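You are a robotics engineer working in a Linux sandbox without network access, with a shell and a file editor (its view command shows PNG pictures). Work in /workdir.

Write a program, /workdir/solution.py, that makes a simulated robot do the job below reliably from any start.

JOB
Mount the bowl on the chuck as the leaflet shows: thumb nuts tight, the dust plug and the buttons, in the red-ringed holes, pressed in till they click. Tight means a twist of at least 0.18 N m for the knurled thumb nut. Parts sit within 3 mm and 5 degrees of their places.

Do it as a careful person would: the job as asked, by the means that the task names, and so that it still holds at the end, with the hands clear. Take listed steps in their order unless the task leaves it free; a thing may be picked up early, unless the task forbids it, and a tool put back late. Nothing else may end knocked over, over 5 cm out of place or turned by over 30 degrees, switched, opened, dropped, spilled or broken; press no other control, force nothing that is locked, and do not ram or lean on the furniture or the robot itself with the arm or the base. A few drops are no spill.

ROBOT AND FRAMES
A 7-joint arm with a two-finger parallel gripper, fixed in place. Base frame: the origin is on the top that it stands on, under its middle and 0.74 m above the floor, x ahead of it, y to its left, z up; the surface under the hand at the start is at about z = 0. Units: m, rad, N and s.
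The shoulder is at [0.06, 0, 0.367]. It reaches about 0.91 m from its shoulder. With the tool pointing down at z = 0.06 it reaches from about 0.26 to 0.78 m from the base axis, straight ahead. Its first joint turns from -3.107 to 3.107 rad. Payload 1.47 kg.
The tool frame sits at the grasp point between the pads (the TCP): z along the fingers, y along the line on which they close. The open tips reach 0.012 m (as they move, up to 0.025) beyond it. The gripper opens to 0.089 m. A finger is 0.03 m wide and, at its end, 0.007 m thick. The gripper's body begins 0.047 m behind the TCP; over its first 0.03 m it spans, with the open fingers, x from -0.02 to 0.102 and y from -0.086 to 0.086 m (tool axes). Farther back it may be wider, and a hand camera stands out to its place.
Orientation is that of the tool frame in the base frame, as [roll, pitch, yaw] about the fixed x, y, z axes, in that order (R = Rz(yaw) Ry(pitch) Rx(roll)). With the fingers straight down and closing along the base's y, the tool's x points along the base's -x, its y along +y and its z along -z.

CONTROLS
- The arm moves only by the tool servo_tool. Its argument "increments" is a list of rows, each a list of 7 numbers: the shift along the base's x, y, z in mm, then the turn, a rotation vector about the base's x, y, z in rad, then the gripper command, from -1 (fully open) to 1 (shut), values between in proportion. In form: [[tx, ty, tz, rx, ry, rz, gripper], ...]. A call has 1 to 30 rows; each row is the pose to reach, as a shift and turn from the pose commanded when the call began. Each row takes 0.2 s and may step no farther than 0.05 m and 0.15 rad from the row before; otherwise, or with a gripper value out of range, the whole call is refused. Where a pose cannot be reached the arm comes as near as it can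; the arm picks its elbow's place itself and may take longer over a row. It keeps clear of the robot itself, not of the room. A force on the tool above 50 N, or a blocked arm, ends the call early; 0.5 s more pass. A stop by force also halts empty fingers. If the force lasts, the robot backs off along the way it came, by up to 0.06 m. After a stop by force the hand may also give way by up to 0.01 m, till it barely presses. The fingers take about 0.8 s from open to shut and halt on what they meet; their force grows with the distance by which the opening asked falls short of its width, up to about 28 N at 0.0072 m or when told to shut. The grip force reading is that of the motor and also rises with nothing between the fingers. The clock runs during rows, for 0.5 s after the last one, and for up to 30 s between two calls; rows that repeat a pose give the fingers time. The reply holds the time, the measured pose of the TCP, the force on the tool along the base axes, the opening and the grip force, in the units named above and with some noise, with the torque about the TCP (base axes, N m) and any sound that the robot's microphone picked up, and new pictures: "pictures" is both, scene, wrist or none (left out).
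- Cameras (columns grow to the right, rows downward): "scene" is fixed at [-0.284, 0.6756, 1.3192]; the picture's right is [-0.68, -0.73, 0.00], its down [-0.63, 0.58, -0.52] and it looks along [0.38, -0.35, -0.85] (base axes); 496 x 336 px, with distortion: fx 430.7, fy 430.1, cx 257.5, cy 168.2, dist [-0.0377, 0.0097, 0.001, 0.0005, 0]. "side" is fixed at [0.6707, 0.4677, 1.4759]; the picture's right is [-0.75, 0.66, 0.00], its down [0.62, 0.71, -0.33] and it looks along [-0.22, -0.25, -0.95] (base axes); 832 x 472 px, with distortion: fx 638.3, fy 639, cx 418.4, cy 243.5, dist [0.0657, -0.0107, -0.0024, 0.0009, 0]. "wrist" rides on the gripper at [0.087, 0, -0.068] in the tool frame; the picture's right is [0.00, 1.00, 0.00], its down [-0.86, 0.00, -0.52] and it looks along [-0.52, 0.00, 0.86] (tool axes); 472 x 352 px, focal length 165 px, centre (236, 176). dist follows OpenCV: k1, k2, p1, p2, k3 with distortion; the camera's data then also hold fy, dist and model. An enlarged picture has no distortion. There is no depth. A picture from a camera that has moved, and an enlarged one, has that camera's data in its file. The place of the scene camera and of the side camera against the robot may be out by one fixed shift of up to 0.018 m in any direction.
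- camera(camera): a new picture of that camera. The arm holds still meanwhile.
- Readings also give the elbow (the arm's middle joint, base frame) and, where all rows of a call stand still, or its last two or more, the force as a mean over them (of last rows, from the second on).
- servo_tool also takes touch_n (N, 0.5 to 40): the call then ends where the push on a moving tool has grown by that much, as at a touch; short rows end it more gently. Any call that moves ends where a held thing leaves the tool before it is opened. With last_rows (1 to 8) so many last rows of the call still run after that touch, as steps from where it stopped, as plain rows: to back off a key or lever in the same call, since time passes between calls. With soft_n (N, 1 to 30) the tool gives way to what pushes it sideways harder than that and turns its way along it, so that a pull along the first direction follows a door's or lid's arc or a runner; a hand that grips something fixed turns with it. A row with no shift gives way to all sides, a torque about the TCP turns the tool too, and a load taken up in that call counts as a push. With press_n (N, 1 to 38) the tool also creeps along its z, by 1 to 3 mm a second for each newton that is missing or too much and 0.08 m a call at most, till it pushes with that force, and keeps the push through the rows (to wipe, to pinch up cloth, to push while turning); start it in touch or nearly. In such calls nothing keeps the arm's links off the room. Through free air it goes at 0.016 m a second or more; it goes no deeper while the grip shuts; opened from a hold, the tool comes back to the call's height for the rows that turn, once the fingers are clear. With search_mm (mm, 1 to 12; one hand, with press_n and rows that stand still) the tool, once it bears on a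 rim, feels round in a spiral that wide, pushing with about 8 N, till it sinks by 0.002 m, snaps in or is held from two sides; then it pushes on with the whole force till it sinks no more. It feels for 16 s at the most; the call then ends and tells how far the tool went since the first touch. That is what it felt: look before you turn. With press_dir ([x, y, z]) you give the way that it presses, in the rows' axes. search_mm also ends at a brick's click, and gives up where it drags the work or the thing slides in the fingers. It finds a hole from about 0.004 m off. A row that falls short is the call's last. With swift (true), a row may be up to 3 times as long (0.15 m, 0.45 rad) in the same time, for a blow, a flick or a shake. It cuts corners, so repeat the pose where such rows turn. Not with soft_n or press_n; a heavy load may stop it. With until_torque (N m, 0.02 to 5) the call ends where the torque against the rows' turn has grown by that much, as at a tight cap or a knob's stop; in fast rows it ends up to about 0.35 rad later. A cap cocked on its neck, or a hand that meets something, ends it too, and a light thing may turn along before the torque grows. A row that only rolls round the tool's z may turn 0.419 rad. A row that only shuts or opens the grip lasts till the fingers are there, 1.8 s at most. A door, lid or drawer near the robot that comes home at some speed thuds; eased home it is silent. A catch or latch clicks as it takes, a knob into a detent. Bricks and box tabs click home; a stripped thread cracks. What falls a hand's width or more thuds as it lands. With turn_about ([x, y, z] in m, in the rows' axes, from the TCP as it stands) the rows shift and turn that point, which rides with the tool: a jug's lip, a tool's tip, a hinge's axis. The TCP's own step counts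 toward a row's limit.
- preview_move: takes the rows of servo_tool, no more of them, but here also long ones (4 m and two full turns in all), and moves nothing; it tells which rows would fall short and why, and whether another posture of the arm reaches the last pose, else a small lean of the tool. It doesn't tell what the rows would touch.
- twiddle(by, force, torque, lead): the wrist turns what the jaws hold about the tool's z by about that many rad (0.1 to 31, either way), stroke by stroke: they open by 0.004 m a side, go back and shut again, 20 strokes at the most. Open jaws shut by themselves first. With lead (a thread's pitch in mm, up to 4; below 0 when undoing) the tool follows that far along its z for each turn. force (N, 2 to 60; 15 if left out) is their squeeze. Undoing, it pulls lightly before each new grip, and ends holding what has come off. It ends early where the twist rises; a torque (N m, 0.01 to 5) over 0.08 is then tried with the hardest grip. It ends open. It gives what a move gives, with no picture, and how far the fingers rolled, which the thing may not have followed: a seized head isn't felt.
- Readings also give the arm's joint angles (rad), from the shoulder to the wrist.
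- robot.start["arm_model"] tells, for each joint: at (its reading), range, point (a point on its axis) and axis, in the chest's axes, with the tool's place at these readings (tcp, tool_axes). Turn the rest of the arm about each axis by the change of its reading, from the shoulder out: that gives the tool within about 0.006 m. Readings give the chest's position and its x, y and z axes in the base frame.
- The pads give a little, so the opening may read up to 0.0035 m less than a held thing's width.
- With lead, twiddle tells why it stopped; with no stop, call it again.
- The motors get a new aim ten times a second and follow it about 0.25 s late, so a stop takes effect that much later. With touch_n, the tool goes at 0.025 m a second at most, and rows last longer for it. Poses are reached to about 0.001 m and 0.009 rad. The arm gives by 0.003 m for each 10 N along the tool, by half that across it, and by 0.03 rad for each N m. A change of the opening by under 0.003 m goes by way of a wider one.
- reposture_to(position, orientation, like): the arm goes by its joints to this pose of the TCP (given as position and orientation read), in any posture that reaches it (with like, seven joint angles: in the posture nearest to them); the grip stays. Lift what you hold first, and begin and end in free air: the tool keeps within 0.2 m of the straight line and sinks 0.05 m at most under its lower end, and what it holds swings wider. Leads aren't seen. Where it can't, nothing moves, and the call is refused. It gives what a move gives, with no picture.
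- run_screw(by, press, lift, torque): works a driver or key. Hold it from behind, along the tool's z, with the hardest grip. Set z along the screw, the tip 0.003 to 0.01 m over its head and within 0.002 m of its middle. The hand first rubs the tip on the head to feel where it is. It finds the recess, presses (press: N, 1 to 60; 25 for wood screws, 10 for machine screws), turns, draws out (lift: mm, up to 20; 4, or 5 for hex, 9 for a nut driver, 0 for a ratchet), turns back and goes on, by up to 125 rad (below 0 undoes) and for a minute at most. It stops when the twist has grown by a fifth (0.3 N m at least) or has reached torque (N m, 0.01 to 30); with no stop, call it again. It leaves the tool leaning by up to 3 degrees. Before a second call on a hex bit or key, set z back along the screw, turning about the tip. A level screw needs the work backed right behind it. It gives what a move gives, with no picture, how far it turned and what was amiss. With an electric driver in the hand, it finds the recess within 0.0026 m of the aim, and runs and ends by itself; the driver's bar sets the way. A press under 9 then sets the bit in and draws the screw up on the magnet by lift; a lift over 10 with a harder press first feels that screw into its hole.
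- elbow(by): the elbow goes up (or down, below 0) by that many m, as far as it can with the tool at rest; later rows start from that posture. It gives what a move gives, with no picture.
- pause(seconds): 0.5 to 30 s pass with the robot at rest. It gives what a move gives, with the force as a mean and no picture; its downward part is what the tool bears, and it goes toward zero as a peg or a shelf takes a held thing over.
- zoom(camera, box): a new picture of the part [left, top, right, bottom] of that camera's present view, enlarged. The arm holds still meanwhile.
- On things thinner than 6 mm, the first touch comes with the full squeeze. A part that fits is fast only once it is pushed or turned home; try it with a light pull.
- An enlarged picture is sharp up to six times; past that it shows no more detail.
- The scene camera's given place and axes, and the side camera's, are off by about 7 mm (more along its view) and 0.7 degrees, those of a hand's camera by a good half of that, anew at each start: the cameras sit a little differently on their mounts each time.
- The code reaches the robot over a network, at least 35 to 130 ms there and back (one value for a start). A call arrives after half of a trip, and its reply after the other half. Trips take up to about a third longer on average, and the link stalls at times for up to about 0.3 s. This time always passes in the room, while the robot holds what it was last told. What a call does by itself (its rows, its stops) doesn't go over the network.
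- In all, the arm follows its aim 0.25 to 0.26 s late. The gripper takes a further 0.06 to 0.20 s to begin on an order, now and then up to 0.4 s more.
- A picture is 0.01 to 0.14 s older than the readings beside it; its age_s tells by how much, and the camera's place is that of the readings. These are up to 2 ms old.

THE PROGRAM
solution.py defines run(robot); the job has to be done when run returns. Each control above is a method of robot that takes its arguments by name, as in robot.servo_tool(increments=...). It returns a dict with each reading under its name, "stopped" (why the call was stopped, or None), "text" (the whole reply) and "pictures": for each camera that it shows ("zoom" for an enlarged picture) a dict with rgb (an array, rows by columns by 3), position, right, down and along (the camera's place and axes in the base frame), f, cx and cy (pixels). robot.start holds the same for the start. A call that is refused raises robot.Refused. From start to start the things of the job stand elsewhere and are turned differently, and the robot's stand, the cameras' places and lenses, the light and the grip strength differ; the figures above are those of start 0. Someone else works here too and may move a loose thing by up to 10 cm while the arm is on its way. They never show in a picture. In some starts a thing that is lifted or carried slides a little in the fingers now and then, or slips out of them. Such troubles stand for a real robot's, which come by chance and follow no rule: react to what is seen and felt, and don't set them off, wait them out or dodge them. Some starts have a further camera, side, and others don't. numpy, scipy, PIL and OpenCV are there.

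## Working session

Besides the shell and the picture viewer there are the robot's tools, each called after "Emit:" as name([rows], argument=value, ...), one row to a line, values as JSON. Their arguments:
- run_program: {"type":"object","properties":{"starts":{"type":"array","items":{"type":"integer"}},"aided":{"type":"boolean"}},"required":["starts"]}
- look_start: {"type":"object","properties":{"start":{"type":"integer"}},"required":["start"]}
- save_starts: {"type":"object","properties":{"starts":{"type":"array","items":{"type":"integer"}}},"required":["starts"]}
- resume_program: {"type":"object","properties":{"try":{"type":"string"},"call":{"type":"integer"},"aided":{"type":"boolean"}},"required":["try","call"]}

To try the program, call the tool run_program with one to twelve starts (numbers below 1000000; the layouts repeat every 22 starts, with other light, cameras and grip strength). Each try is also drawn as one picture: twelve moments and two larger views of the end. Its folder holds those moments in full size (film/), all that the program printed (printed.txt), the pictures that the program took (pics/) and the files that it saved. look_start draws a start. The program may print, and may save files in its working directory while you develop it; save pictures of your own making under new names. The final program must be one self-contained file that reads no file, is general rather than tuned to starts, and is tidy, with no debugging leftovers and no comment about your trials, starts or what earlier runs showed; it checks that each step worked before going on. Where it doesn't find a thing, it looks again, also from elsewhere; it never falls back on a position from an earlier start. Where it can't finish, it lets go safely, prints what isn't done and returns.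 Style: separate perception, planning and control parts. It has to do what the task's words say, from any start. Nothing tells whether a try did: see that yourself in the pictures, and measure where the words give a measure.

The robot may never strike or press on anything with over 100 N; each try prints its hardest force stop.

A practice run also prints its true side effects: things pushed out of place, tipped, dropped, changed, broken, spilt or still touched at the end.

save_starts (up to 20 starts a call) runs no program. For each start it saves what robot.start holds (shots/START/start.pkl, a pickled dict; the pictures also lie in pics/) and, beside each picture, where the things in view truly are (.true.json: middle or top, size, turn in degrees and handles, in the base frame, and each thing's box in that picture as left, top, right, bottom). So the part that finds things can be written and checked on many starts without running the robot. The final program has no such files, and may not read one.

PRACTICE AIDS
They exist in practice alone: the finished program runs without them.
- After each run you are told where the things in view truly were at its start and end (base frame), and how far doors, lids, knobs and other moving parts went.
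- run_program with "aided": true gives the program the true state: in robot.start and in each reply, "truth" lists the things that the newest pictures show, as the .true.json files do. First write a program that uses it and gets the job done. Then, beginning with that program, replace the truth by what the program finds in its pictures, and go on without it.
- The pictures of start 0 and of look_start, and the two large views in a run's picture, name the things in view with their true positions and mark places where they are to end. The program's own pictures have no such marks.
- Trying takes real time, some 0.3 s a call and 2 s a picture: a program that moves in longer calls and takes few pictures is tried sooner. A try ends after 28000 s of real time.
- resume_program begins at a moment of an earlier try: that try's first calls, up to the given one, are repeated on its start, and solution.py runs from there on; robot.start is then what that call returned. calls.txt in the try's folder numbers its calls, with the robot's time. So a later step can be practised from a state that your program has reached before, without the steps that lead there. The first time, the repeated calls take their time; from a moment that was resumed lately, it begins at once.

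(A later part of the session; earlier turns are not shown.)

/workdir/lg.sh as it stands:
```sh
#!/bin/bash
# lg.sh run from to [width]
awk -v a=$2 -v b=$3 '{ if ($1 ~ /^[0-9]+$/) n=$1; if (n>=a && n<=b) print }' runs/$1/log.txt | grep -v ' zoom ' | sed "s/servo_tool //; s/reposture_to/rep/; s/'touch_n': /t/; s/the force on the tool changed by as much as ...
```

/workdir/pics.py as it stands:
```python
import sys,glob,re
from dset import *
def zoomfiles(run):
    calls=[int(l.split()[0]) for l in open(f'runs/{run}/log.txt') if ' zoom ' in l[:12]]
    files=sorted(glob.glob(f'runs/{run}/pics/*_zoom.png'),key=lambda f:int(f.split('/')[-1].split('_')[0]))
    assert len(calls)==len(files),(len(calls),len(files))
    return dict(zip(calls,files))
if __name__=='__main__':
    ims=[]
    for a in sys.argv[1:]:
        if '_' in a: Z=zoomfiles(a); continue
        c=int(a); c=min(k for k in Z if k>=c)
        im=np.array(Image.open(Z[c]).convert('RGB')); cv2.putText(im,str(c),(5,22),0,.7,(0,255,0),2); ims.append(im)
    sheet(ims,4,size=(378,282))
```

```bash
cd /workdir && grep -n "out of reach" runs/027_start*/log.txt | sed 's/.*start\([0-9]*\).*log.txt:[0-9]*:\([0-9]*\) .*-> \(\[[^]]*\]\).*arm can.: /\1 \2 \3 /' | cut -c1-220 | awk '{k=$1 $3 $4; if(!(k in s)){s[k]=1; print}}' | head -30; echo; grep -h "way: ends\|shove" runs/027_start0/log.txt | tail -16; grep -h "way: ends\|shove" runs/027_start6/log.txt | tail -8;  grep -h "way: ends\|shove" runs/027_start12/log.txt | tail -5
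```

```text
12 447 [0.1639, 0.0158, 0.0604] "row 6 (row 6: the arm would meet the robot's body; short by 0.005 m and 0.0 rad)"}
12 616 [0.1645, 0.0165, 0.0602] "row 6 (row 6: the arm would meet the robot's body; short by 0.006 m and 0.0 rad)"}
12 640 [0.1641, 0.0157, 0.0608] "row 6 (row 6: the arm would meet the robot's body; short by 0.006 m and 0.0 rad)"}
12 663 [0.1641, 0.0166, 0.0612] "row 6 (row 6: the arm would meet the robot's body; short by 0.006 m and 0.0 rad)"}
12 685 [0.1646, 0.0167, 0.0605] "row 6 (row 6: the arm would meet the robot's body; short by 0.006 m and 0.0 rad)"}
12 706 [0.1642, 0.0168, 0.0602] "row 6 (row 6: the arm would meet the robot's body; short by 0.006 m and 0.0 rad)"}
12 730 [0.164, 0.0161, 0.0614] "row 6 (row 6: the arm would meet the robot's body; short by 0.006 m and 0.0 rad)"}
12 752 [0.1643, 0.0158, 0.0605] "row 6 (row 6: the arm would meet the robot's body; short by 0.005 m and 0.0 rad)"}
12 775 [0.1638, 0.0164, 0.0613] "row 6 (row 6: the arm would meet the robot's body; short by 0.006 m and 0.0 rad)"}
12 797 [0.1639, 0.016, 0.0612] "row 6 (row 6: the arm would meet the robot's body; short by 0.006 m and 0.0 rad)"}
12 819 [0.1638, 0.0157, 0.0595] "row 6 (row 6: the arm would meet the robot's body; short by 0.005 m and 0.0 rad)"}
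12 842 [0.1645, 0.0162, 0.0599] "row 6 (row 6: the arm would meet the robot's body; short by 0.005 m and 0.0 rad)"}
12 864 [0.164, 0.0162, 0.0609] "row 6 (row 6: the arm would meet the robot's body; short by 0.006 m and 0.0 rad)"}
12 886 [0.1642, 0.0157, 0.0612] "row 6 (row 6: the arm would meet the robot's body; short by 0.007 m and 0.0 rad)"}
12 908 [0.164, 0.0168, 0.0604] "row 6 (row 6: the arm would meet the robot's body; short by 0.006 m and 0.0 rad)"}
12 929 [0.1643, 0.0175, 0.0609] "row 6 (row 6: the arm would meet the robot's body; short by 0.007 m and 0.0 rad)"}
12 953 [0.1642, 0.0156, 0.0603] "row 6 (row 6: the arm would meet the robot's body; short by 0.005 m and 0.0 rad)"}
14 394 [0.0007, 0.0717, 0.405] "row 1 (row 1: the arm would meet the robot's body; short by 0.018 m and 0.087 rad)"}
16 203 [0.2383, -0.0304, 0.1425] "row 7 (row 7: the arm would meet the robot's body; short by 0.004 m and 0.0 rad)"}
16 204 [0.2381, -0.0307, 0.1388] "row 1, 3, 4, 5 (row 1: the arm would meet the robot's body; short by 0.0 m and 0.0 rad)"}
16 210 [0.2386, -0.0304, 0.1416] "row 7 (row 7: the arm would meet the robot's body; short by 0.003 m and 0.0 rad)"}
16 252 [0.2386, -0.0297, 0.1416] "row 7 (row 7: the arm would meet the robot's body; short by 0.004 m and 0.0 rad)"}
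16 259 [0.2389, -0.0291, 0.1391] "row 9 (row 9: the arm would meet the robot's body; short by 0.004 m and 0.0 rad)"}
16 260 [0.2385, -0.0295, 0.115] "row 1, 5 (row 1: the arm would meet the robot's body; short by 0.0 m and 0.0 rad)", 'the tool went since the first touch': [-0.0004, 0.0004, 0.0003]}
16 262 [0.2386, -0.0296, 0.1178] "row 1 (row 1: the arm would meet the robot's body; short by 0.005 m and 0.0 rad)"}
16 402 [0.2339, -0.0318, 0.1553] 'row 2 (row 2: joint 5, 7 at its end (1 is at the shoulder); short by 0.01 m and 0.017 rad)'}
16 413 [0.2342, -0.0324, 0.1654] 'row 3 (row 3: joint 5, 7 at its end (1 is at the shoulder); short by 0.011 m and 0.017 rad)'}
16 420 [0.2329, -0.0331, 0.1682] 'row 6 (row 6: joint 5, 7 at its end (1 is at the shoulder); short by 0.008 m and 0.017 rad)'}
16 422 [0.233, -0.033, 0.1681] 'row 1 (row 1: joint 5, 7 at its end (1 is at the shoulder); short by 0.003 m and 0.017 rad)'}
16 425 [0.2343, -0.033, 0.162] 'row 2 (row 2: joint 5, 7 at its end (1 is at the shoulder); short by 0.007 m and 0.017 rad)'}

   way: ends upright cost 9.3 tilt 1.20 open 16 goal [ 0.1558 -0.0573  0.0366]
   way: ends upright cost 9.2 tilt 1.20 open 16 goal [ 0.1562 -0.0576  0.0366]
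   way: ends upright cost 9.3 tilt 1.20 open 16 goal [ 0.1559 -0.0574  0.0366]
   way: ends upright cost 9.2 tilt 1.20 open 16 goal [ 0.1559 -0.0577  0.0366]
   way: ends upright cost 9.3 tilt 1.20 open 16 goal [ 0.1558 -0.0571  0.0366]
   way: ends upright cost 9.2 tilt 1.20 open 16 goal [ 0.1559 -0.0577  0.0366]
   way: ends upright cost 9.2 tilt 1.20 open 16 goal [ 0.1559 -0.0578  0.0366]
   way: ends upright cost 9.2 tilt 1.20 open 16 goal [ 0.1557 -0.0576  0.0366]
   way: ends upright cost 9.3 tilt 1.20 open 16 goal [ 0.1561 -0.0574  0.0366]
   way: ends upright cost 9.2 tilt 1.20 open 16 goal [ 0.156  -0.0575  0.0366]
   way: ends upright cost 9.2 tilt 1.20 open 16 goal [ 0.1558 -0.0575  0.0366]
   way: ends upright cost 9.3 tilt 1.20 open 16 goal [ 0.1558 -0.0574  0.0366]
   way: ends upright cost 9.3 tilt 1.20 open 16 goal [ 0.1561 -0.0574  0.0366]
   way: ends upright cost 9.3 tilt 1.20 open 16 goal [ 0.1555 -0.0573  0.0366]
   way: ends upright cost 9.2 tilt 1.20 open 16 goal [ 0.156  -0.0575  0.0366]
   way: ends upright cost 9.3 tilt 1.20 open 16 goal [ 0.1559 -0.0574  0.0366]
   way: ends upright cost 9.0 tilt -0.30 open 16 goal [0.1591 0.0304 0.0353]
   way: ends upright cost 9.0 tilt -0.30 open 16 goal [0.1589 0.0303 0.0353]
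   way: ends upright cost 9.0 tilt -0.30 open 16 goal [0.1591 0.0305 0.0353]
   way: ends upright cost 9.0 tilt -0.30 open 16 goal [0.1592 0.0307 0.0353]
   way: ends upright cost 9.0 tilt -0.30 open 16 goal [0.1591 0.0303 0.0353]
   way: ends upright cost 9.0 tilt -0.30 open 16 goal [0.1591 0.0305 0.0353]
   way: ends upright cost 9.0 tilt -0.30 open 16 goal [0.1589 0.0304 0.0353]
   way: ends upright cost 9.1 tilt -0.30 open 16 goal [0.1586 0.0307 0.0353]
   way: ends seated cost 3.5 tilt -0.35 open 16 goal [0.1576 0.016  0.0422]
   way: ends seated cost 3.6 tilt -0.35 open 16 goal [0.1572 0.0163 0.0422]
   way: ends seated cost 3.5 tilt -0.35 open 16 goal [0.1576 0.0164 0.0422]
   way: ends seated cost 3.5 tilt -0.35 open 16 goal [0.1575 0.0164 0.0422]
   way: ends seated cost 3.5 tilt -0.35 open 16 goal [0.1576 0.016  0.0422]
```

```bash
cd /workdir && python pics.py 027_start0 416 417 419 423 027_start6 265 266 268 274 027_start12 436 437 439 445
```

```text
(no output)
```

View /workdir/tmp/m.png

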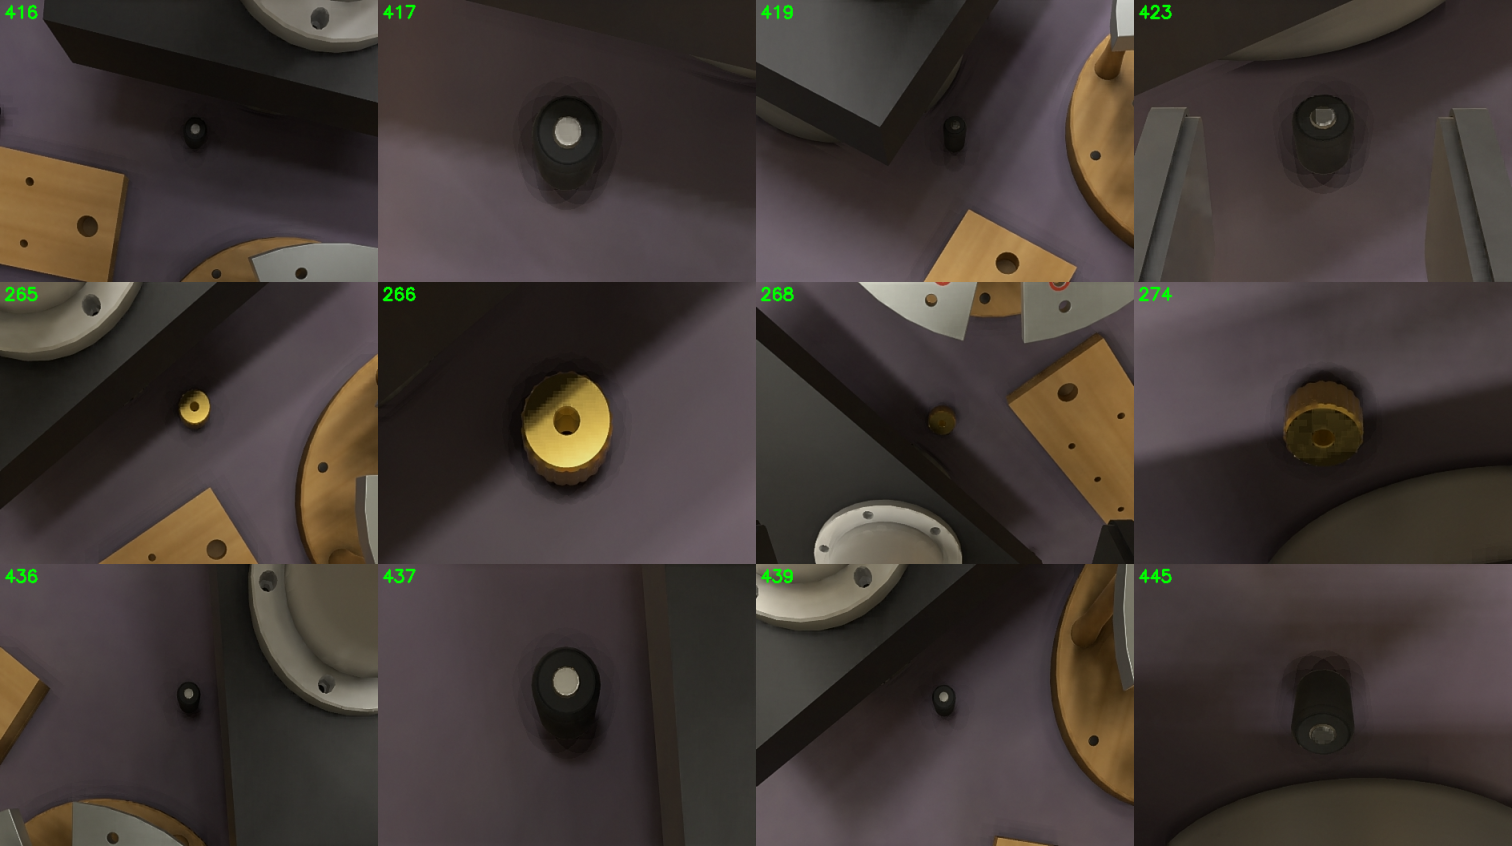

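```bash
cd /workdir && ls runs/027_start6 | head; sed -n '276,279p' runs/027_start6/calls.txt | cut -c1-700; echo; ./lg.sh 027_start16 190 214 250; ./lg.sh 027_start16 248 266 250
```

```text
calls.txt
data.pkl
film
film.png
log.txt
pics
printed.txt
solution.py
276 840.5 s servo_tool
277 841.3 s servo_tool
278 842.3 s servo_tool
279 843.1 s servo_tool

190 311s rep [ 0.88  0.37  0.    2.22 -0.    0.55  0.49] -> [0.3651,0.3662,0.123] F [0.5,-0.4,-1.6] w 46.2 g0  
   way: ends seated cost 0.2 tilt 0.00 open 16 goal [0.3646 0.3663 0.0268]
192 314s (2,[0.0,0.0,-56.5],-0.03,{t5}) -> [0.3648,0.367,0.0676] F [-0.2,-0.3,0.2] w 46.2 g0  
193 316s (9,[0.0,0.0,-40.0],-0.03,{t4}) -> [0.365,0.3669,0.027] F [0.4,0.0,-0.1] w 46.2 g0  
194 318s (2,[0.0,0.0,0.0],1.0) -> [0.365,0.367,0.0272] F [0.4,-0.45,0.23] w 30.1 g28  
195 320s (9,[0.0,0.0,40.0],1.0) -> [0.3645,0.3663,0.0671] F [-0.3,-0.2,-2.6] w 30.1 g28  
196 322s (6,[0.0,0.0,60.5],1.0) -> [0.364,0.3668,0.1277] F [-0.2,-0.3,-2.8] w 30.1 g28  
== fit jaw upright [ 0.211 -0.03 ]
197 324s rep [ 1.   -0.05 -0.51  2.5   1.25 -0.07  0.58] -> [0.5318,0.1561,0.2723] F [0.0,-0.1,-3.1] w 30.1 g28  
REFUSED rep it found no way there; nothing moved
REFUSED rep it found no way there; nothing moved
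198 326s rep [ 1.   -0.15 -0.6   2.57  1.58 -0.22  0.58] -> [0.508,0.0593,0.2655] F [-0.2,0.3,-3.6] w 30.1 g28  
199 327s rep [ 1.05 -0.25 -0.75  2.64  1.89 -0.38  0.61] -> [0.4448,-0.0143,0.2354] F [-0.6,0.7,-2.4] w 30.1 g28  
200 328s rep [ 1.15 -0.45 -1.04  2.79  2.52 -0.69  0.66] -> [0.2379,-0.0303,0.173] F [0.2,-0.4,-2.3] w 30.1 g28  
   way: ends seated cost 2.0 tilt -0.00 open 16 goal [ 0.2378 -0.0305  0.1152]
202 330s (6,[0.0,0.0,-27.5],1.0,{t4}) -> [0.2376,-0.0303,0.1451] F [0.6,-0.5,-1.6] w 30.1 g28  
203 332s (30,[0.0,0.0,-29.1],1.0,{t3}) -> [0.2383,-0.0304,0.1425] F [-0.4,0.6,-1.7] w 30.1 g28  {'out of reach,approached as far as the arm can': "row 7 (row 7: the arm would meet the robot's body; short by 0.004 m and 0.0 rad)"}
204 344s (5,[0.0,0.0,0.0],1.0,{'press_n': 12,'search_mm': 4}) -> [0.2381,-0.0307,0.1388] F [-0.01,-0.04,-1.99] w 30.1 g28  {'out of reach,approached as far as the arm can': "row 1,3,4,5 (row 1: the arm would meet the robot's body; short by 0.0 m and 
205 357s (5,[0.0,0.0,0.0],1.0,{'press_n': 12,'search_mm': 4}) -> [0.2381,-0.0307,0.1388] F [0.02,0.09,-2.08] w 30.1 g28  {'out of reach,approached as far as the arm can': "row 1,2,3,4,5 (row 1: the arm would meet the robot's body; short by 0.0 m and 
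   insert jaw False calls 4 off [ 0.3 -0.2 23.6]
!! insert failed jaw
206 359s (8,[0.0,0.0,29.6],1.0) -> [0.2384,-0.031,0.168] F [0.2,0.0,-1.7] w 30.1 g28  
207 360s rep [ 1.13 -0.44 -1.03  2.78  2.54 -0.68  0.63] -> [0.2384,-0.0305,0.173] F [0.4,0.1,-2.8] w 30.1 g28  
   way: ends seated cost 1.3 tilt -0.00 open 16 goal [ 0.2378 -0.0305  0.1152]
209 362s (6,[-0.0,0.0,-27.5],1.0,{t4}) -> [0.2379,-0.0305,0.1459] F [0.2,-0.7,-2.6] w 30.1 g28  
210 364s (30,[0.0,0.0,-29.1],1.0,{t3}) -> [0.2386,-0.0304,0.1416] F [-0.5,0.0,-2.7] w 30.1 g27  {'out of reach,approached as far as the arm can': "row 7 (row 7: the arm would meet the robot's body; short by 0.003 m and 0.0 rad)"}
211 376s (5,[0.0,0.0,0.0],1.0,{'press_n': 12,'search_mm': 4}) -> [0.2386,-0.0304,0.1416] F [-0.02,0.0,-1.97] w 30.1 g28  {'out of reach,approached as far as the arm can': "row 1,2,3,4,5 (row 1: the arm would meet the robot's body; short by 0.0 m and 
212 389s (5,[0.0,0.0,0.0],1.0,{'press_n': 12,'search_mm': 4}) -> [0.2386,-0.0304,0.1416] F [-0.09,0.0,-1.99] w 30.1 g28  {'out of reach,approached as far as the arm can': "row 1,2,3,4,5 (row 1: the arm would meet the robot's body; short by 0.0 m and 
   insert jaw False calls 4 off [ 0.8  0.1 26.4]
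!! insert failed jaw
213 391s (7,[0.0,0.0,26.8],1.0) -> [0.2383,-0.0305,0.1683] F [-0.9,0.6,-2.2] w 30.1 g28  
!! setback: the jaw does not go onto its seat jaw upright [0.39   0.3768]
214 392s (4,[0.0,0.0,31.7],1.0) -> [0.2389,-0.0307,0.2004] F [0.2,0.6,-1.5] w 30.1 g28  
== put_down seated
REFUSED rep it found no way there; nothing moved
248 443s rep [ 1.29 -0.39 -0.81  2.75  1.73 -0.46  1.19] -> [0.4228,0.0392,0.2315] F [0.2,0.1,-2.2] w 29.7 g28  
249 445s rep [ 1.27 -0.57 -1.1   2.81  2.38 -0.76  0.84] -> [0.2389,-0.0297,0.1723] F [0.7,-1.4,-2.3] w 29.7 g28  
   way: ends seated cost 2.1 tilt -0.00 open 16 goal [ 0.2383 -0.0298  0.1146]
251 446s (6,[0.0,0.0,-27.5],1.0,{t4}) -> [0.2383,-0.0299,0.1446] F [0.4,-0.3,-2.3] w 29.7 g28  
252 448s (30,[0.0,0.0,-29.1],1.0,{t3}) -> [0.2386,-0.0297,0.1416] F [0.2,0.5,-2.0] w 29.7 g28  {'out of reach,approached as far as the arm can': "row 7 (row 7: the arm would meet the robot's body; short by 0.004 m and 0.0 rad)"}
253 461s (5,[0.0,0.0,0.0],1.0,{'press_n': 12,'search_mm': 4}) -> [0.2386,-0.0297,0.1416] F [0.02,0.05,-2.05] w 29.7 g28  {'out of reach,approached as far as the arm can': "row 1,2,3,4,5 (row 1: the arm would meet the robot's body; short by 0.0 m and 
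254 474s (5,[0.0,0.0,0.0],1.0,{'press_n': 12,'search_mm': 4}) -> [0.2386,-0.0297,0.1416] F [0.07,0.01,-2.08] w 29.7 g28  {'out of reach,approached as far as the arm can': "row 1,2,3,4,5 (row 1: the arm would meet the robot's body; short by 0.0 m and 
   insert jaw False calls 4 off [ 0.3  0.1 27. ]
!! insert failed jaw
255 476s (7,[0.0,0.0,26.8],1.0) -> [0.238,-0.0296,0.1681] F [0.2,0.7,-2.4] w 29.7 g28  
256 476s rep [ 1.25 -0.54 -1.09  2.81  2.41 -0.75  0.8 ] -> [0.2383,-0.0299,0.1723] F [0.8,0.7,-2.0] w 29.7 g28  
   way: ends seated cost 1.4 tilt -0.00 open 16 goal [ 0.2383 -0.0298  0.1146]
258 478s (6,[-0.0,0.0,-27.5],1.0,{t4}) -> [0.2385,-0.0294,0.1445] F [0.3,0.1,-1.7] w 29.7 g28  
259 481s (30,[0.0,0.0,-29.1],1.0,{t3}) -> [0.2389,-0.0291,0.1391] F [0.0,0.8,-1.9] w 29.7 g28  {'out of reach,approached as far as the arm can': "row 9 (row 9: the arm would meet the robot's body; short by 0.004 m and 0.0 rad)"}
260 489s (5,[0.0,0.0,0.0],1.0,{'press_n': 12,'search_mm': 4}) -> [0.2385,-0.0295,0.115] F [-0.61,-1.01,3.29] w 29.7 g28 row 5: it sank and bears again,or is held from two sides; the c {'out of reach,approached as far as the arm can': "row 1,5 (row 1:
   insert jaw True calls 3 off [0.2 0.3 0.4]
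261 490s (1,[0.0,0.0,0.0],-0.03) -> [0.2386,-0.0295,0.115] F [0.08,-0.25,-0.52] w 45.5 g0  
262 491s (7,[0.0,0.0,53.4],-0.03) -> [0.2386,-0.0296,0.1178] F [0.0,-0.4,-0.5] w 46.1 g0  {'out of reach,approached as far as the arm can': "row 1 (row 1: the arm would meet the robot's body; short by 0.005 m and 0.0 rad)"}
263 493s rep [ 1.03 -0.76 -0.62  2.43  2.71 -1.39  0.62] -> [0.2385,-0.0296,0.3699] F [-0.3,0.2,-0.6] w 45.5 g0  
264 495s rep [ 1.52 -0.63 -0.82  2.85  2.53 -0.85 -0.22] -> [0.2056,0.0516,0.2] F [0.5,0.7,0.3] w 46.0 g0  
265 496s (1,[0.0,0.0,0.0],-1.0) -> [0.2056,0.0517,0.1998] F [-0.13,-0.01,-0.14] w 89.2 g0  
   rings [array([-0.1, 0. ]),None]
```

```bash
cd /workdir && ./lg.sh 027_start16 380 429 260
```

```text
   measured upright 0.90 head 0 true tilt 0 err [0.4 0.1 0. ]
== take thumb nut upright [ 0.5754 -0.3049]
381 982s (1,[0.0,0.0,0.0],0.06) -> [0.5406,-0.314,0.169] F [-0.25,-0.18,-0.03] w 42.2 g0  
382 984s rep [-0.53  0.69  0.    1.67 -0.    0.78  1.04] -> [0.5756,-0.305,0.124] F [-0.5,0.1,0.4] w 42.2 g0  
   way: ends seated cost 0.1 tilt 0.00 open 16 goal [ 0.5754 -0.3049  0.032 ]
384 987s (2,[0.0,-0.0,-51.8],0.06,{t5}) -> [0.5757,-0.3046,0.0722] F [0.0,-0.6,0.6] w 42.2 g0  
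385 989s (8,[0.0,0.0,-40.0],0.06,{t4}) -> [0.576,-0.3049,0.0326] F [0.8,0.7,0.6] w 42.2 g0  
386 990s (2,[0.0,0.0,0.0],1.0) -> [0.5757,-0.3048,0.0326] F [-0.22,-0.12,0.06] w 25.5 g28  
387 992s (8,[0.0,0.0,40.0],1.0) -> [0.5754,-0.3047,0.0724] F [0.8,-0.6,-1.1] w 25.5 g28  
388 994s (6,[0.0,0.0,60.5],1.0) -> [0.5751,-0.304,0.1318] F [0.4,0.7,-0.2] w 25.5 g28  
== fit thumb nut upright [ 0.234 -0.03 ]
389 997s rep [ 0.23  0.14 -0.47  2.22  1.33  0.06  1.04] -> [0.606,-0.1932,0.3037] F [-0.1,1.2,-1.7] w 25.5 g28  
REFUSED rep it found no way there; nothing moved
REFUSED rep it found no way there; nothing moved
   posture differs [ 0.22  0.   -0.38  2.37  1.63 -0.13  1.05]
390 998s rep [ 0.4   0.   -0.56  2.36  1.64 -0.12  1.04] -> [0.5451,-0.1848,0.2979] F [1.2,1.1,0.4] w 25.5 g28  
391 999s rep [ 0.59 -0.13 -0.68  2.5   1.97 -0.31  1.04] -> [0.4597,-0.1601,0.2574] F [0.5,-0.2,0.3] w 25.5 g28  
392 1001s rep [ 0.98 -0.4  -0.92  2.78  2.63 -0.67  1.04] -> [0.2339,-0.0302,0.1777] F [0.4,-0.2,0.0] w 25.5 g28  
   way: ends seated cost 2.9 tilt 0.00 open 16 goal [ 0.2339 -0.0303  0.1306]
393 1002s (6,[0.0,-0.0,-27.5],1.0,{t4}) -> [0.2337,-0.0305,0.1507] F [-0.4,0.6,0.0] w 25.5 g28  
394 1006s (24,[0.0,0.0,-24.0],1.0,{t3}) -> [0.2339,-0.0301,0.137] F [-0.6,0.5,-0.1] w 25.5 g28 row 15: the force on the tool changed by as much as was asked; t 
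   insert thumb nut True calls 2 off [-0.   0.2  6.4]
395 1069s twiddle {'by': 31,'lead': 1.5,'torque': 0.25} -> [0.2334,-0.0301,0.1342] F [0.07,0.22,0.05] w 39.9 g0  {'fingers rolled': 6.336,'strokes': 9}
396 1090s twiddle {'by': 31,'lead': 1.5,'torque': 0.25} -> [0.2334,-0.0301,0.1341] F [-0.4,0.0,0.1] w 25.7 g28 the arm has no room for the strokes {'fingers rolled': 0.052,'strokes': 3}
397 1090s (1,[0.0,0.0,0.0],0.24) -> [0.2334,-0.0301,0.1341] F [-0.19,0.06,0.18] w 33.8 g0  
398 1092s (6,[0.0,0.0,41.5],0.24) -> [0.2339,-0.0313,0.1759] F [-0.3,0.2,0.6] w 33.8 g0  
399 1094s (2,[0.0,0.0,0.0],1.0) -> [0.2338,-0.0313,0.1758] F [-0.13,-0.02,-0.05] w 0.0 g23  
400 1095s (1,[0.6,0.1,0.0],1.0) -> [0.2339,-0.0314,0.1758] F [-0.1,-0.3,-0.4] w 0.0 g23  
401 1097s (7,[0.0,0.0,-31.2],1.0,{t4}) -> [0.234,-0.0309,0.1455] F [-0.3,-0.1,1.1] w 0.0 g22 row 7: the force on the tool changed by as much as was asked; th 
402 1098s (3,[-0.0,0.9,30.1],1.0) -> [0.2339,-0.0318,0.1553] F [0.6,0.1,-0.2] w 0.0 g22  {'out of reach,approached as far as the arm can': 'row 2 (row 2: joint 5,7 at its end (1 is at the shoulder); short by 0.01 m and 0.017 rad)'}
   top excess 5.1 thumb nut 3
403 1100s (1,[0.0,0.0,0.0],0.15) -> [0.2339,-0.0318,0.1552] F [0.11,0.17,-0.09] w 38.1 g0  
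404 1104s (22,[0.0,1.5,20.3],0.15) -> [0.2333,-0.0306,0.1751] F [0.0,0.2,0.3] w 38.1 g0  
405 1107s (8,[0.0,0.0,-39.9],0.15,{t4}) -> [0.2338,-0.0303,0.1359] F [-0.3,0.6,0.1] w 38.1 g0  
406 1145s twiddle {'by': 31,'lead': 1.5,'torque': 0.25} -> [0.2334,-0.0302,0.135] F [0.5,1.0,0.0] w 26.1 g28 the arm has no room for the strokes {'fingers rolled': 3.368,'strokes': 6}
407 1146s (1,[0.0,0.0,0.0],0.24) -> [0.2334,-0.0302,0.135] F [-0.03,-0.11,-0.08] w 33.8 g0  
408 1148s (6,[0.0,0.0,40.6],0.24) -> [0.2323,-0.0326,0.176] F [0.2,-0.3,-0.1] w 33.8 g0  
409 1150s (2,[0.0,0.0,0.0],1.0) -> [0.2325,-0.0327,0.1761] F [0.01,0.0,0.0] w 0.0 g21  
410 1151s (1,[0.6,0.2,0.0],1.0) -> [0.2335,-0.0321,0.1762] F [-0.1,-0.3,0.4] w 0.0 g22  
411 1153s (7,[0.0,0.0,-31.2],1.0,{t4}) -> [0.234,-0.0312,0.1449] F [-0.4,0.3,-0.3] w 0.0 g21  
412 1154s (8,[0.0,0.0,-7.2],1.0,{t3}) -> [0.234,-0.0314,0.1449] F [0.1,0.2,-0.1] w 0.0 g21 row 3: the force on the tool changed by as much as was asked; th 
413 1155s (3,[-0.0,1.4,30.7],1.0) -> [0.2342,-0.0324,0.1654] F [-1.0,-0.1,0.5] w 0.0 g22  {'out of reach,approached as far as the arm can': 'row 3 (row 3: joint 5,7 at its end (1 is at the shoulder); short by 0.011 m and 0.017 rad)'}
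   top excess 4.5 thumb nut 3
414 1156s (1,[0.0,0.0,0.0],0.15) -> [0.2341,-0.0323,0.1653] F [0.16,-0.2,-0.2] w 38.0 g0  
415 1161s (22,[-0.3,2.1,10.2],0.15) -> [0.233,-0.0301,0.1752] F [-0.5,0.4,0.4] w 38.0 g0  
416 1163s (9,[0.0,0.0,-40.5],0.15,{t4}) -> [0.234,-0.0304,0.1347] F [0.1,-0.6,0.4] w 38.0 g0  
417 1226s twiddle {'by': 31,'lead': 1.5,'torque': 0.25} -> [0.2329,-0.0307,0.1331] F [0.21,0.13,-0.79] w 38.8 g0  {'fingers rolled': 9.599,'strokes': 9}
418 1269s twiddle {'by': 31,'lead': 1.5,'torque': 0.25} -> [0.2333,-0.0304,0.132] F [-0.2,-0.2,0.2] w 25.8 g28 the arm has no room for the strokes {'fingers rolled': 2.147,'strokes': 5}
419 1270s (1,[0.0,0.0,0.0],0.24) -> [0.2333,-0.0304,0.132] F [-0.06,0.11,-0.08] w 33.8 g0  
420 1272s (6,[0.0,0.0,43.6],0.24) -> [0.2329,-0.0331,0.1682] F [0.0,0.9,-0.1] w 33.8 g0  {'out of reach,approached as far as the arm can': 'row 6 (row 6: joint 5,7 at its end (1 is at the shoulder); short by 0.008 m and 0.017 rad)'}
421 1273s (2,[0.0,0.0,0.0],1.0) -> [0.233,-0.033,0.1681] F [0.04,0.25,0.1] w 0.0 g22  
422 1274s (1,[1.1,3.1,0.0],1.0) -> [0.233,-0.033,0.1681] F [0.0,-0.5,-0.8] w 0.0 g23  {'out of reach,approached as far as the arm can': 'row 1 (row 1: joint 5,7 at its end (1 is at the shoulder); short by 0.003 m and 0.017 rad)'}
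423 1276s (5,[1.0,3.0,-23.7],1.0,{t4}) -> [0.234,-0.032,0.1443] F [-0.1,0.4,0.0] w 0.0 g22  
424 1277s (8,[0.0,0.0,-7.2],1.0,{t3}) -> [0.2339,-0.0316,0.1432] F [1.1,0.0,0.6] w 0.0 g22 row 4: the force on the tool changed by as much as was asked; th 
425 1278s (2,[0.1,1.6,25.0],1.0) -> [0.2343,-0.033,0.162] F [-0.3,-0.7,0.7] w 0.0 g22  {'out of reach,approached as far as the arm can': 'row 2 (row 2: joint 5,7 at its end (1 is at the shoulder); short by 0.007 m and 0.017 rad)'}
   top excess 2.8 thumb nut 3
426 1279s (1,[0.0,0.0,0.0],0.15) -> [0.2344,-0.0329,0.162] F [0.12,0.06,0.03] w 37.9 g0  
427 1284s (22,[-0.4,2.7,13.6],0.15) -> [0.2332,-0.0295,0.1752] F [-0.3,0.2,0.8] w 37.9 g0  
428 1287s (9,[0.0,0.0,-42.2],0.15,{t4}) -> [0.2336,-0.0292,0.1333] F [0.4,-0.3,0.8] w 37.9 g0  
!! STUCK a thumb nut does not get tight on its jaw ['thumb nut (2)','button (8)','bowl (1)']
429 1289s (9,[0.0,0.0,166.7],0.15) -> [0.2335,-0.0297,0.3009] F [0.4,0.1,0.5] w 37.9 g0  
```

```bash
cd /workdir && ./lg.sh 027_start11 75 100 200; echo ....; ./lg.sh 027_start11 325 367 230
```

```text
75 96s (12,[0.0,0.0,-57.5],1.0,{t4}) -> [0.2547,0.2122,0.1377] F [0.5,0.1,-0.5] w 24.7 g23  
76 99s (24,[0.0,0.0,-24.0],1.0,{t3}) -> [0.2546,0.2125,0.1273] F [0.2,0.0,-0.3] w 24.7 g22 row 14: the force on the tool changed by as much as was asked; t 
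77 101s (5,[0.0,0.0,0.0],1.0,{'press_n': 12,'search_mm': 4}) -> [0.2542,0.2123,0.1182] F [-2.14,-0.65,5.24] w 24.7 g22 row 5: it sank and bears again,or is held from two sides; the c {'the tool went s
   insert dust plug True calls 3 off [-0.5  0.   0.1]
78 102s (1,[0.0,0.0,0.0],0.08) -> [0.2543,0.2123,0.1184] F [-0.18,-0.08,0.61] w 41.2 g0  
79 104s (7,[0.0,0.0,50.7],0.08) -> [0.254,0.2122,0.1685] F [0.5,0.6,-1.1] w 40.8 g0  
== mount jaw
== inspect jaw upright [0.1608 0.4144]
81 106s rep [ 1.18 -0.02 -0.    2.59 -0.    0.57 -0.91] -> [0.201,0.346,0.1694] F [0.2,0.1,0.3] w 40.8 g0  
82 108s (1,[0.0,0.0,0.0],-1.0) -> [0.2011,0.3457,0.1693] F [0.04,0.05,0.15] w 89.1 g0  
85 112s rep [ 1.28  0.19 -0.    2.42 -0.    0.53  1.69] -> [0.1829,0.4049,0.1408] F [0.1,0.1,0.0] w 89.1 g0  
   measured upright 0.90 head -124 true tilt 0 err [-0.1  0.4  0. ]
== take jaw upright [0.1599 0.4144]
88 114s (1,[0.0,0.0,0.0],-0.03) -> [0.183,0.4049,0.1409] F [-0.28,0.1,-0.06] w 45.9 g0  
89 120s rep [ 1.31  0.31 -0.    2.31  0.    0.52 -2.81] -> [0.1752,0.4369,0.1237] F [-0.7,0.1,0.6] w 45.9 g0  
   way: ends seated cost 0.6 tilt 0.00 open 16 goal [0.1753 0.4372 0.0268]
91 123s (2,[0.0,0.0,-56.5],-0.03,{t5}) -> [0.1748,0.4371,0.0667] F [-0.4,0.1,0.5] w 45.9 g0  
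92 125s (9,[0.0,0.0,-40.0],-0.03,{t4}) -> [0.1759,0.4381,0.0333] F [-0.1,-0.6,1.0] w 45.9 g0 row 9: the force on the tool changed by as much as was asked; th 
93 126s (4,[-0.6,-0.9,33.5],-0.03) -> [0.1749,0.4364,0.0665] F [-0.4,0.3,0.5] w 45.9 g0  
94 128s (2,[0.0,0.0,56.5],-0.03) -> [0.175,0.4351,0.1238] F [-0.5,-0.8,0.5] w 45.9 g0  
!! setback: the fingers could not get round the jaw jaw upright [0.1599 0.4144]
95 128s (1,[0.0,0.0,6.2],-0.03) -> [0.1743,0.4365,0.1289] F [-0.6,-0.9,-0.9] w 45.9 g0  
96 130s rep [ 1.23  0.2  -0.    2.12 -0.    0.82 -2.54] -> [0.2234,0.46,0.222] F [0.0,0.0,0.0] w 45.9 g0  
97 131s (1,[0.0,0.0,0.0],-1.0) -> [0.2238,0.4601,0.2223] F [-0.07,0.04,0.09] w 88.4 g0  
== inspect jaw upright [0.2259 0.4604]
99 133s rep [ 1.07  0.35 -0.    2.09 -0.    0.71 -1.87] -> [0.3043,0.4436,0.1692] F [-0.2,0.0,-0.5] w 88.4 g0  
....
325 1607s (9,[0.0,0.0,40.0],1.0) -> [0.6188,-0.0789,0.0722] F [-0.2,-1.0,-1.2] w 26.2 g21  
326 1608s (6,[0.0,0.0,60.5],1.0) -> [0.6183,-0.0787,0.1328] F [-0.2,-0.6,0.0] w 26.2 g22  
== fit thumb nut upright [0.2219 0.1797]
327 1611s rep [ 0.84 -0.55  0.    3.02 -0.01  0.67  0.33] -> [0.221,0.1804,0.1775] F [0.2,-0.1,-2.0] w 26.2 g22  
   way: ends seated cost 2.0 tilt 0.01 open 16 goal [0.2214 0.1804 0.1305]
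328 1613s (6,[0.0,0.0,-27.5],1.0,{t4}) -> [0.2212,0.1801,0.1509] F [0.7,-0.1,-1.2] w 26.2 g22  
329 1616s (24,[0.0,0.0,-24.0],1.0,{t3}) -> [0.2214,0.1803,0.14] F [0.3,0.5,-0.4] w 26.2 g22 row 13: the force on the tool changed by as much as was asked; t 
   insert thumb nut True calls 2 off [ 0.  -0.1  9.5]
330 1678s twiddle {'by': 31,'lead': 1.5,'torque': 0.25} -> [0.2224,0.1795,0.1373] F [-0.11,-0.03,-0.08] w 39.4 g0  {'fingers rolled': 18.5,'strokes': 7}
331 1737s twiddle {'by': 31,'lead': 1.5,'torque': 0.25} -> [0.2225,0.1798,0.1343] F [0.17,0.12,0.1] w 39.4 g0  {'fingers rolled': 15.359,'strokes': 6}
332 1809s twiddle {'by': 31,'lead': 1.5,'torque': 0.25} -> [0.2226,0.1793,0.1314] F [-0.03,-0.03,-0.17] w 39.4 g0  {'fingers rolled': 10.105,'strokes': 8}
333 1865s twiddle {'by': 31,'lead': 0.1,'torque': 0.25} -> [0.2224,0.1792,0.1314] F [-0.08,0.14,-0.06] w 39.9 g0 it turns too hard,or the strokes slip,at about 0.24 N m {'fingers rolled': 6.004,'strokes': 7}
334 1866s (1,[0.0,0.0,0.0],0.24) -> [0.2224,0.1792,0.1314] F [-0.01,0.2,0.09] w 34.1 g0  
335 1867s (6,[0.0,0.0,44.1],0.24) -> [0.2222,0.1787,0.1761] F [-1.1,-0.4,0.8] w 34.1 g0  
336 1869s (2,[0.0,0.0,0.0],1.0) -> [0.2222,0.1788,0.176] F [-0.06,-0.16,-0.01] w 0.0 g18  
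337 1870s (1,[-0.5,0.5,0.0],1.0) -> [0.2226,0.1793,0.176] F [0.0,0.1,0.0] w 0.0 g18  
338 1872s (7,[0.0,0.0,-31.1],1.0,{t4}) -> [0.2211,0.1796,0.1442] F [0.4,0.3,0.2] w 0.0 g18  
339 1874s (8,[0.0,0.0,-7.2],1.0,{t3}) -> [0.2221,0.1798,0.1406] F [-0.2,0.5,0.0] w 0.0 g18 row 8: the force on the tool changed by as much as was asked; th 
340 1875s (3,[-0.2,-0.1,34.9],1.0) -> [0.2217,0.1792,0.1755] F [0.1,-0.5,-1.2] w 0.0 g18  
   top excess 0.2 thumb nut 3
341 1876s (1,[0.0,0.0,0.0],0.15) -> [0.2217,0.1792,0.1753] F [-0.2,-0.24,-0.26] w 38.0 g0  
342 1878s (4,[-0.5,0.7,0.0],0.15) -> [0.2219,0.1798,0.1754] F [0.4,0.8,0.0] w 38.0 g0  
343 1880s (9,[0.0,0.0,-44.8],0.15,{t4}) -> [0.2215,0.1797,0.13] F [-0.3,0.6,0.9] w 38.0 g0  
344 1947s twiddle {'by': 31,'lead': 0.1,'torque': 0.25} -> [0.2224,0.1801,0.1305] F [0.0,0.04,-0.01] w 39.9 g0  {'fingers rolled': 9.058,'strokes': 8}
345 1998s twiddle {'by': 31,'lead': 0.1,'torque': 0.25} -> [0.2221,0.1796,0.13] F [-0.17,0.12,0.07] w 39.2 g0 it turns too hard,or the strokes slip,at about 0.24 N m {'fingers rolled': 5.48,'strokes': 7}
346 1998s (1,[0.0,0.0,0.0],0.24) -> [0.2222,0.1796,0.1301] F [0.1,0.1,-0.03] w 34.0 g0  
347 2000s (6,[0.0,0.0,45.5],0.24) -> [0.222,0.1799,0.1752] F [0.1,0.3,0.4] w 34.0 g0  
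348 2002s (2,[0.0,0.0,0.0],1.0) -> [0.2221,0.1799,0.1751] F [-0.11,-0.07,0.05] w 0.0 g17  
349 2002s (1,[-0.2,0.1,0.0],1.0) -> [0.2223,0.18,0.1752] F [0.2,-0.5,0.5] w 0.0 g17  
350 2004s (7,[0.0,0.0,-31.1],1.0,{t4}) -> [0.2219,0.18,0.1448] F [0.0,-0.6,0.6] w 0.0 g17  
351 2006s (8,[0.0,0.0,-7.2],1.0,{t3}) -> [0.2222,0.1804,0.1405] F [0.8,0.0,0.3] w 0.0 g17 row 8: the force on the tool changed by as much as was asked; th 
352 2007s (3,[-0.3,-0.7,35.0],1.0) -> [0.2212,0.1789,0.1759] F [-0.1,0.4,1.0] w 0.0 g17  
   top excess 0.1 thumb nut 3
353 2009s (1,[0.0,0.0,0.0],0.15) -> [0.2212,0.1789,0.1758] F [-0.05,-0.16,0.08] w 38.1 g0  
354 2011s (8,[-0.5,0.7,0.0],0.15) -> [0.2212,0.1792,0.175] F [0.1,0.6,0.5] w 38.1 g0  
355 2013s (9,[0.0,0.0,-44.9],0.15,{t4}) -> [0.2205,0.18,0.1308] F [-0.9,-0.2,0.1] w 38.1 g0  
356 2043s twiddle {'by': 31,'lead': 0.1,'torque': 0.25} -> [0.2212,0.1792,0.1305] F [0.15,-0.1,-0.09] w 39.9 g0 it turns too hard,or the strokes slip,at about 0.21 N m {'fingers rolled': 2.356,'strokes': 4}
357 2044s (1,[0.0,0.0,0.0],0.24) -> [0.2211,0.1792,0.1304] F [-0.28,-0.09,0.07] w 34.1 g0  
358 2046s (6,[0.0,0.0,45.0],0.24) -> [0.2217,0.1792,0.1762] F [0.2,-0.1,0.6] w 34.1 g0  
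359 2047s (2,[0.0,0.0,0.0],1.0) -> [0.2217,0.1791,0.176] F [-0.07,0.09,0.05] w 0.1 g17  
360 2048s (1,[0.7,0.5,0.0],1.0) -> [0.2225,0.1795,0.1759] F [-0.6,0.1,-0.3] w 0.1 g17  
361 2050s (7,[0.0,0.0,-31.1],1.0,{t4}) -> [0.2218,0.1794,0.1443] F [0.8,1.4,0.1] w 0.1 g17  
362 2052s (8,[0.0,0.0,-7.2],1.0,{t3}) -> [0.2222,0.1796,0.1402] F [-0.9,-2.7,5.4] w 0.1 g18 row 7: the force on the tool changed by as much as was asked; th 
363 2053s (3,[-0.3,0.1,35.3],1.0) -> [0.2224,0.1796,0.1764] F [1.0,-0.5,-0.1] w 0.1 g17  
   top excess -0.2 thumb nut 3
364 2054s (1,[0.0,0.0,0.0],0.15) -> [0.2223,0.1794,0.1762] F [0.05,0.09,-0.24] w 37.8 g0  
365 2055s (1,[-0.5,0.7,0.0],0.15) -> [0.2218,0.1797,0.1761] F [0.1,0.1,0.4] w 37.8 g0  
366 2058s (10,[0.0,0.0,-45.2],0.15,{t4}) -> [0.2213,0.1802,0.1314] F [-0.3,0.5,0.1] w 37.8 g0  
!! STUCK a thumb nut does not get tight on its jaw ['thumb nut (1)','button (8)','bowl (1)']
367 2060s (9,[0.0,0.0,168.6],0.15) -> [0.2207,0.18,0.2995] F [-0.6,-0.4,0.1] w 37.8 g0  
```

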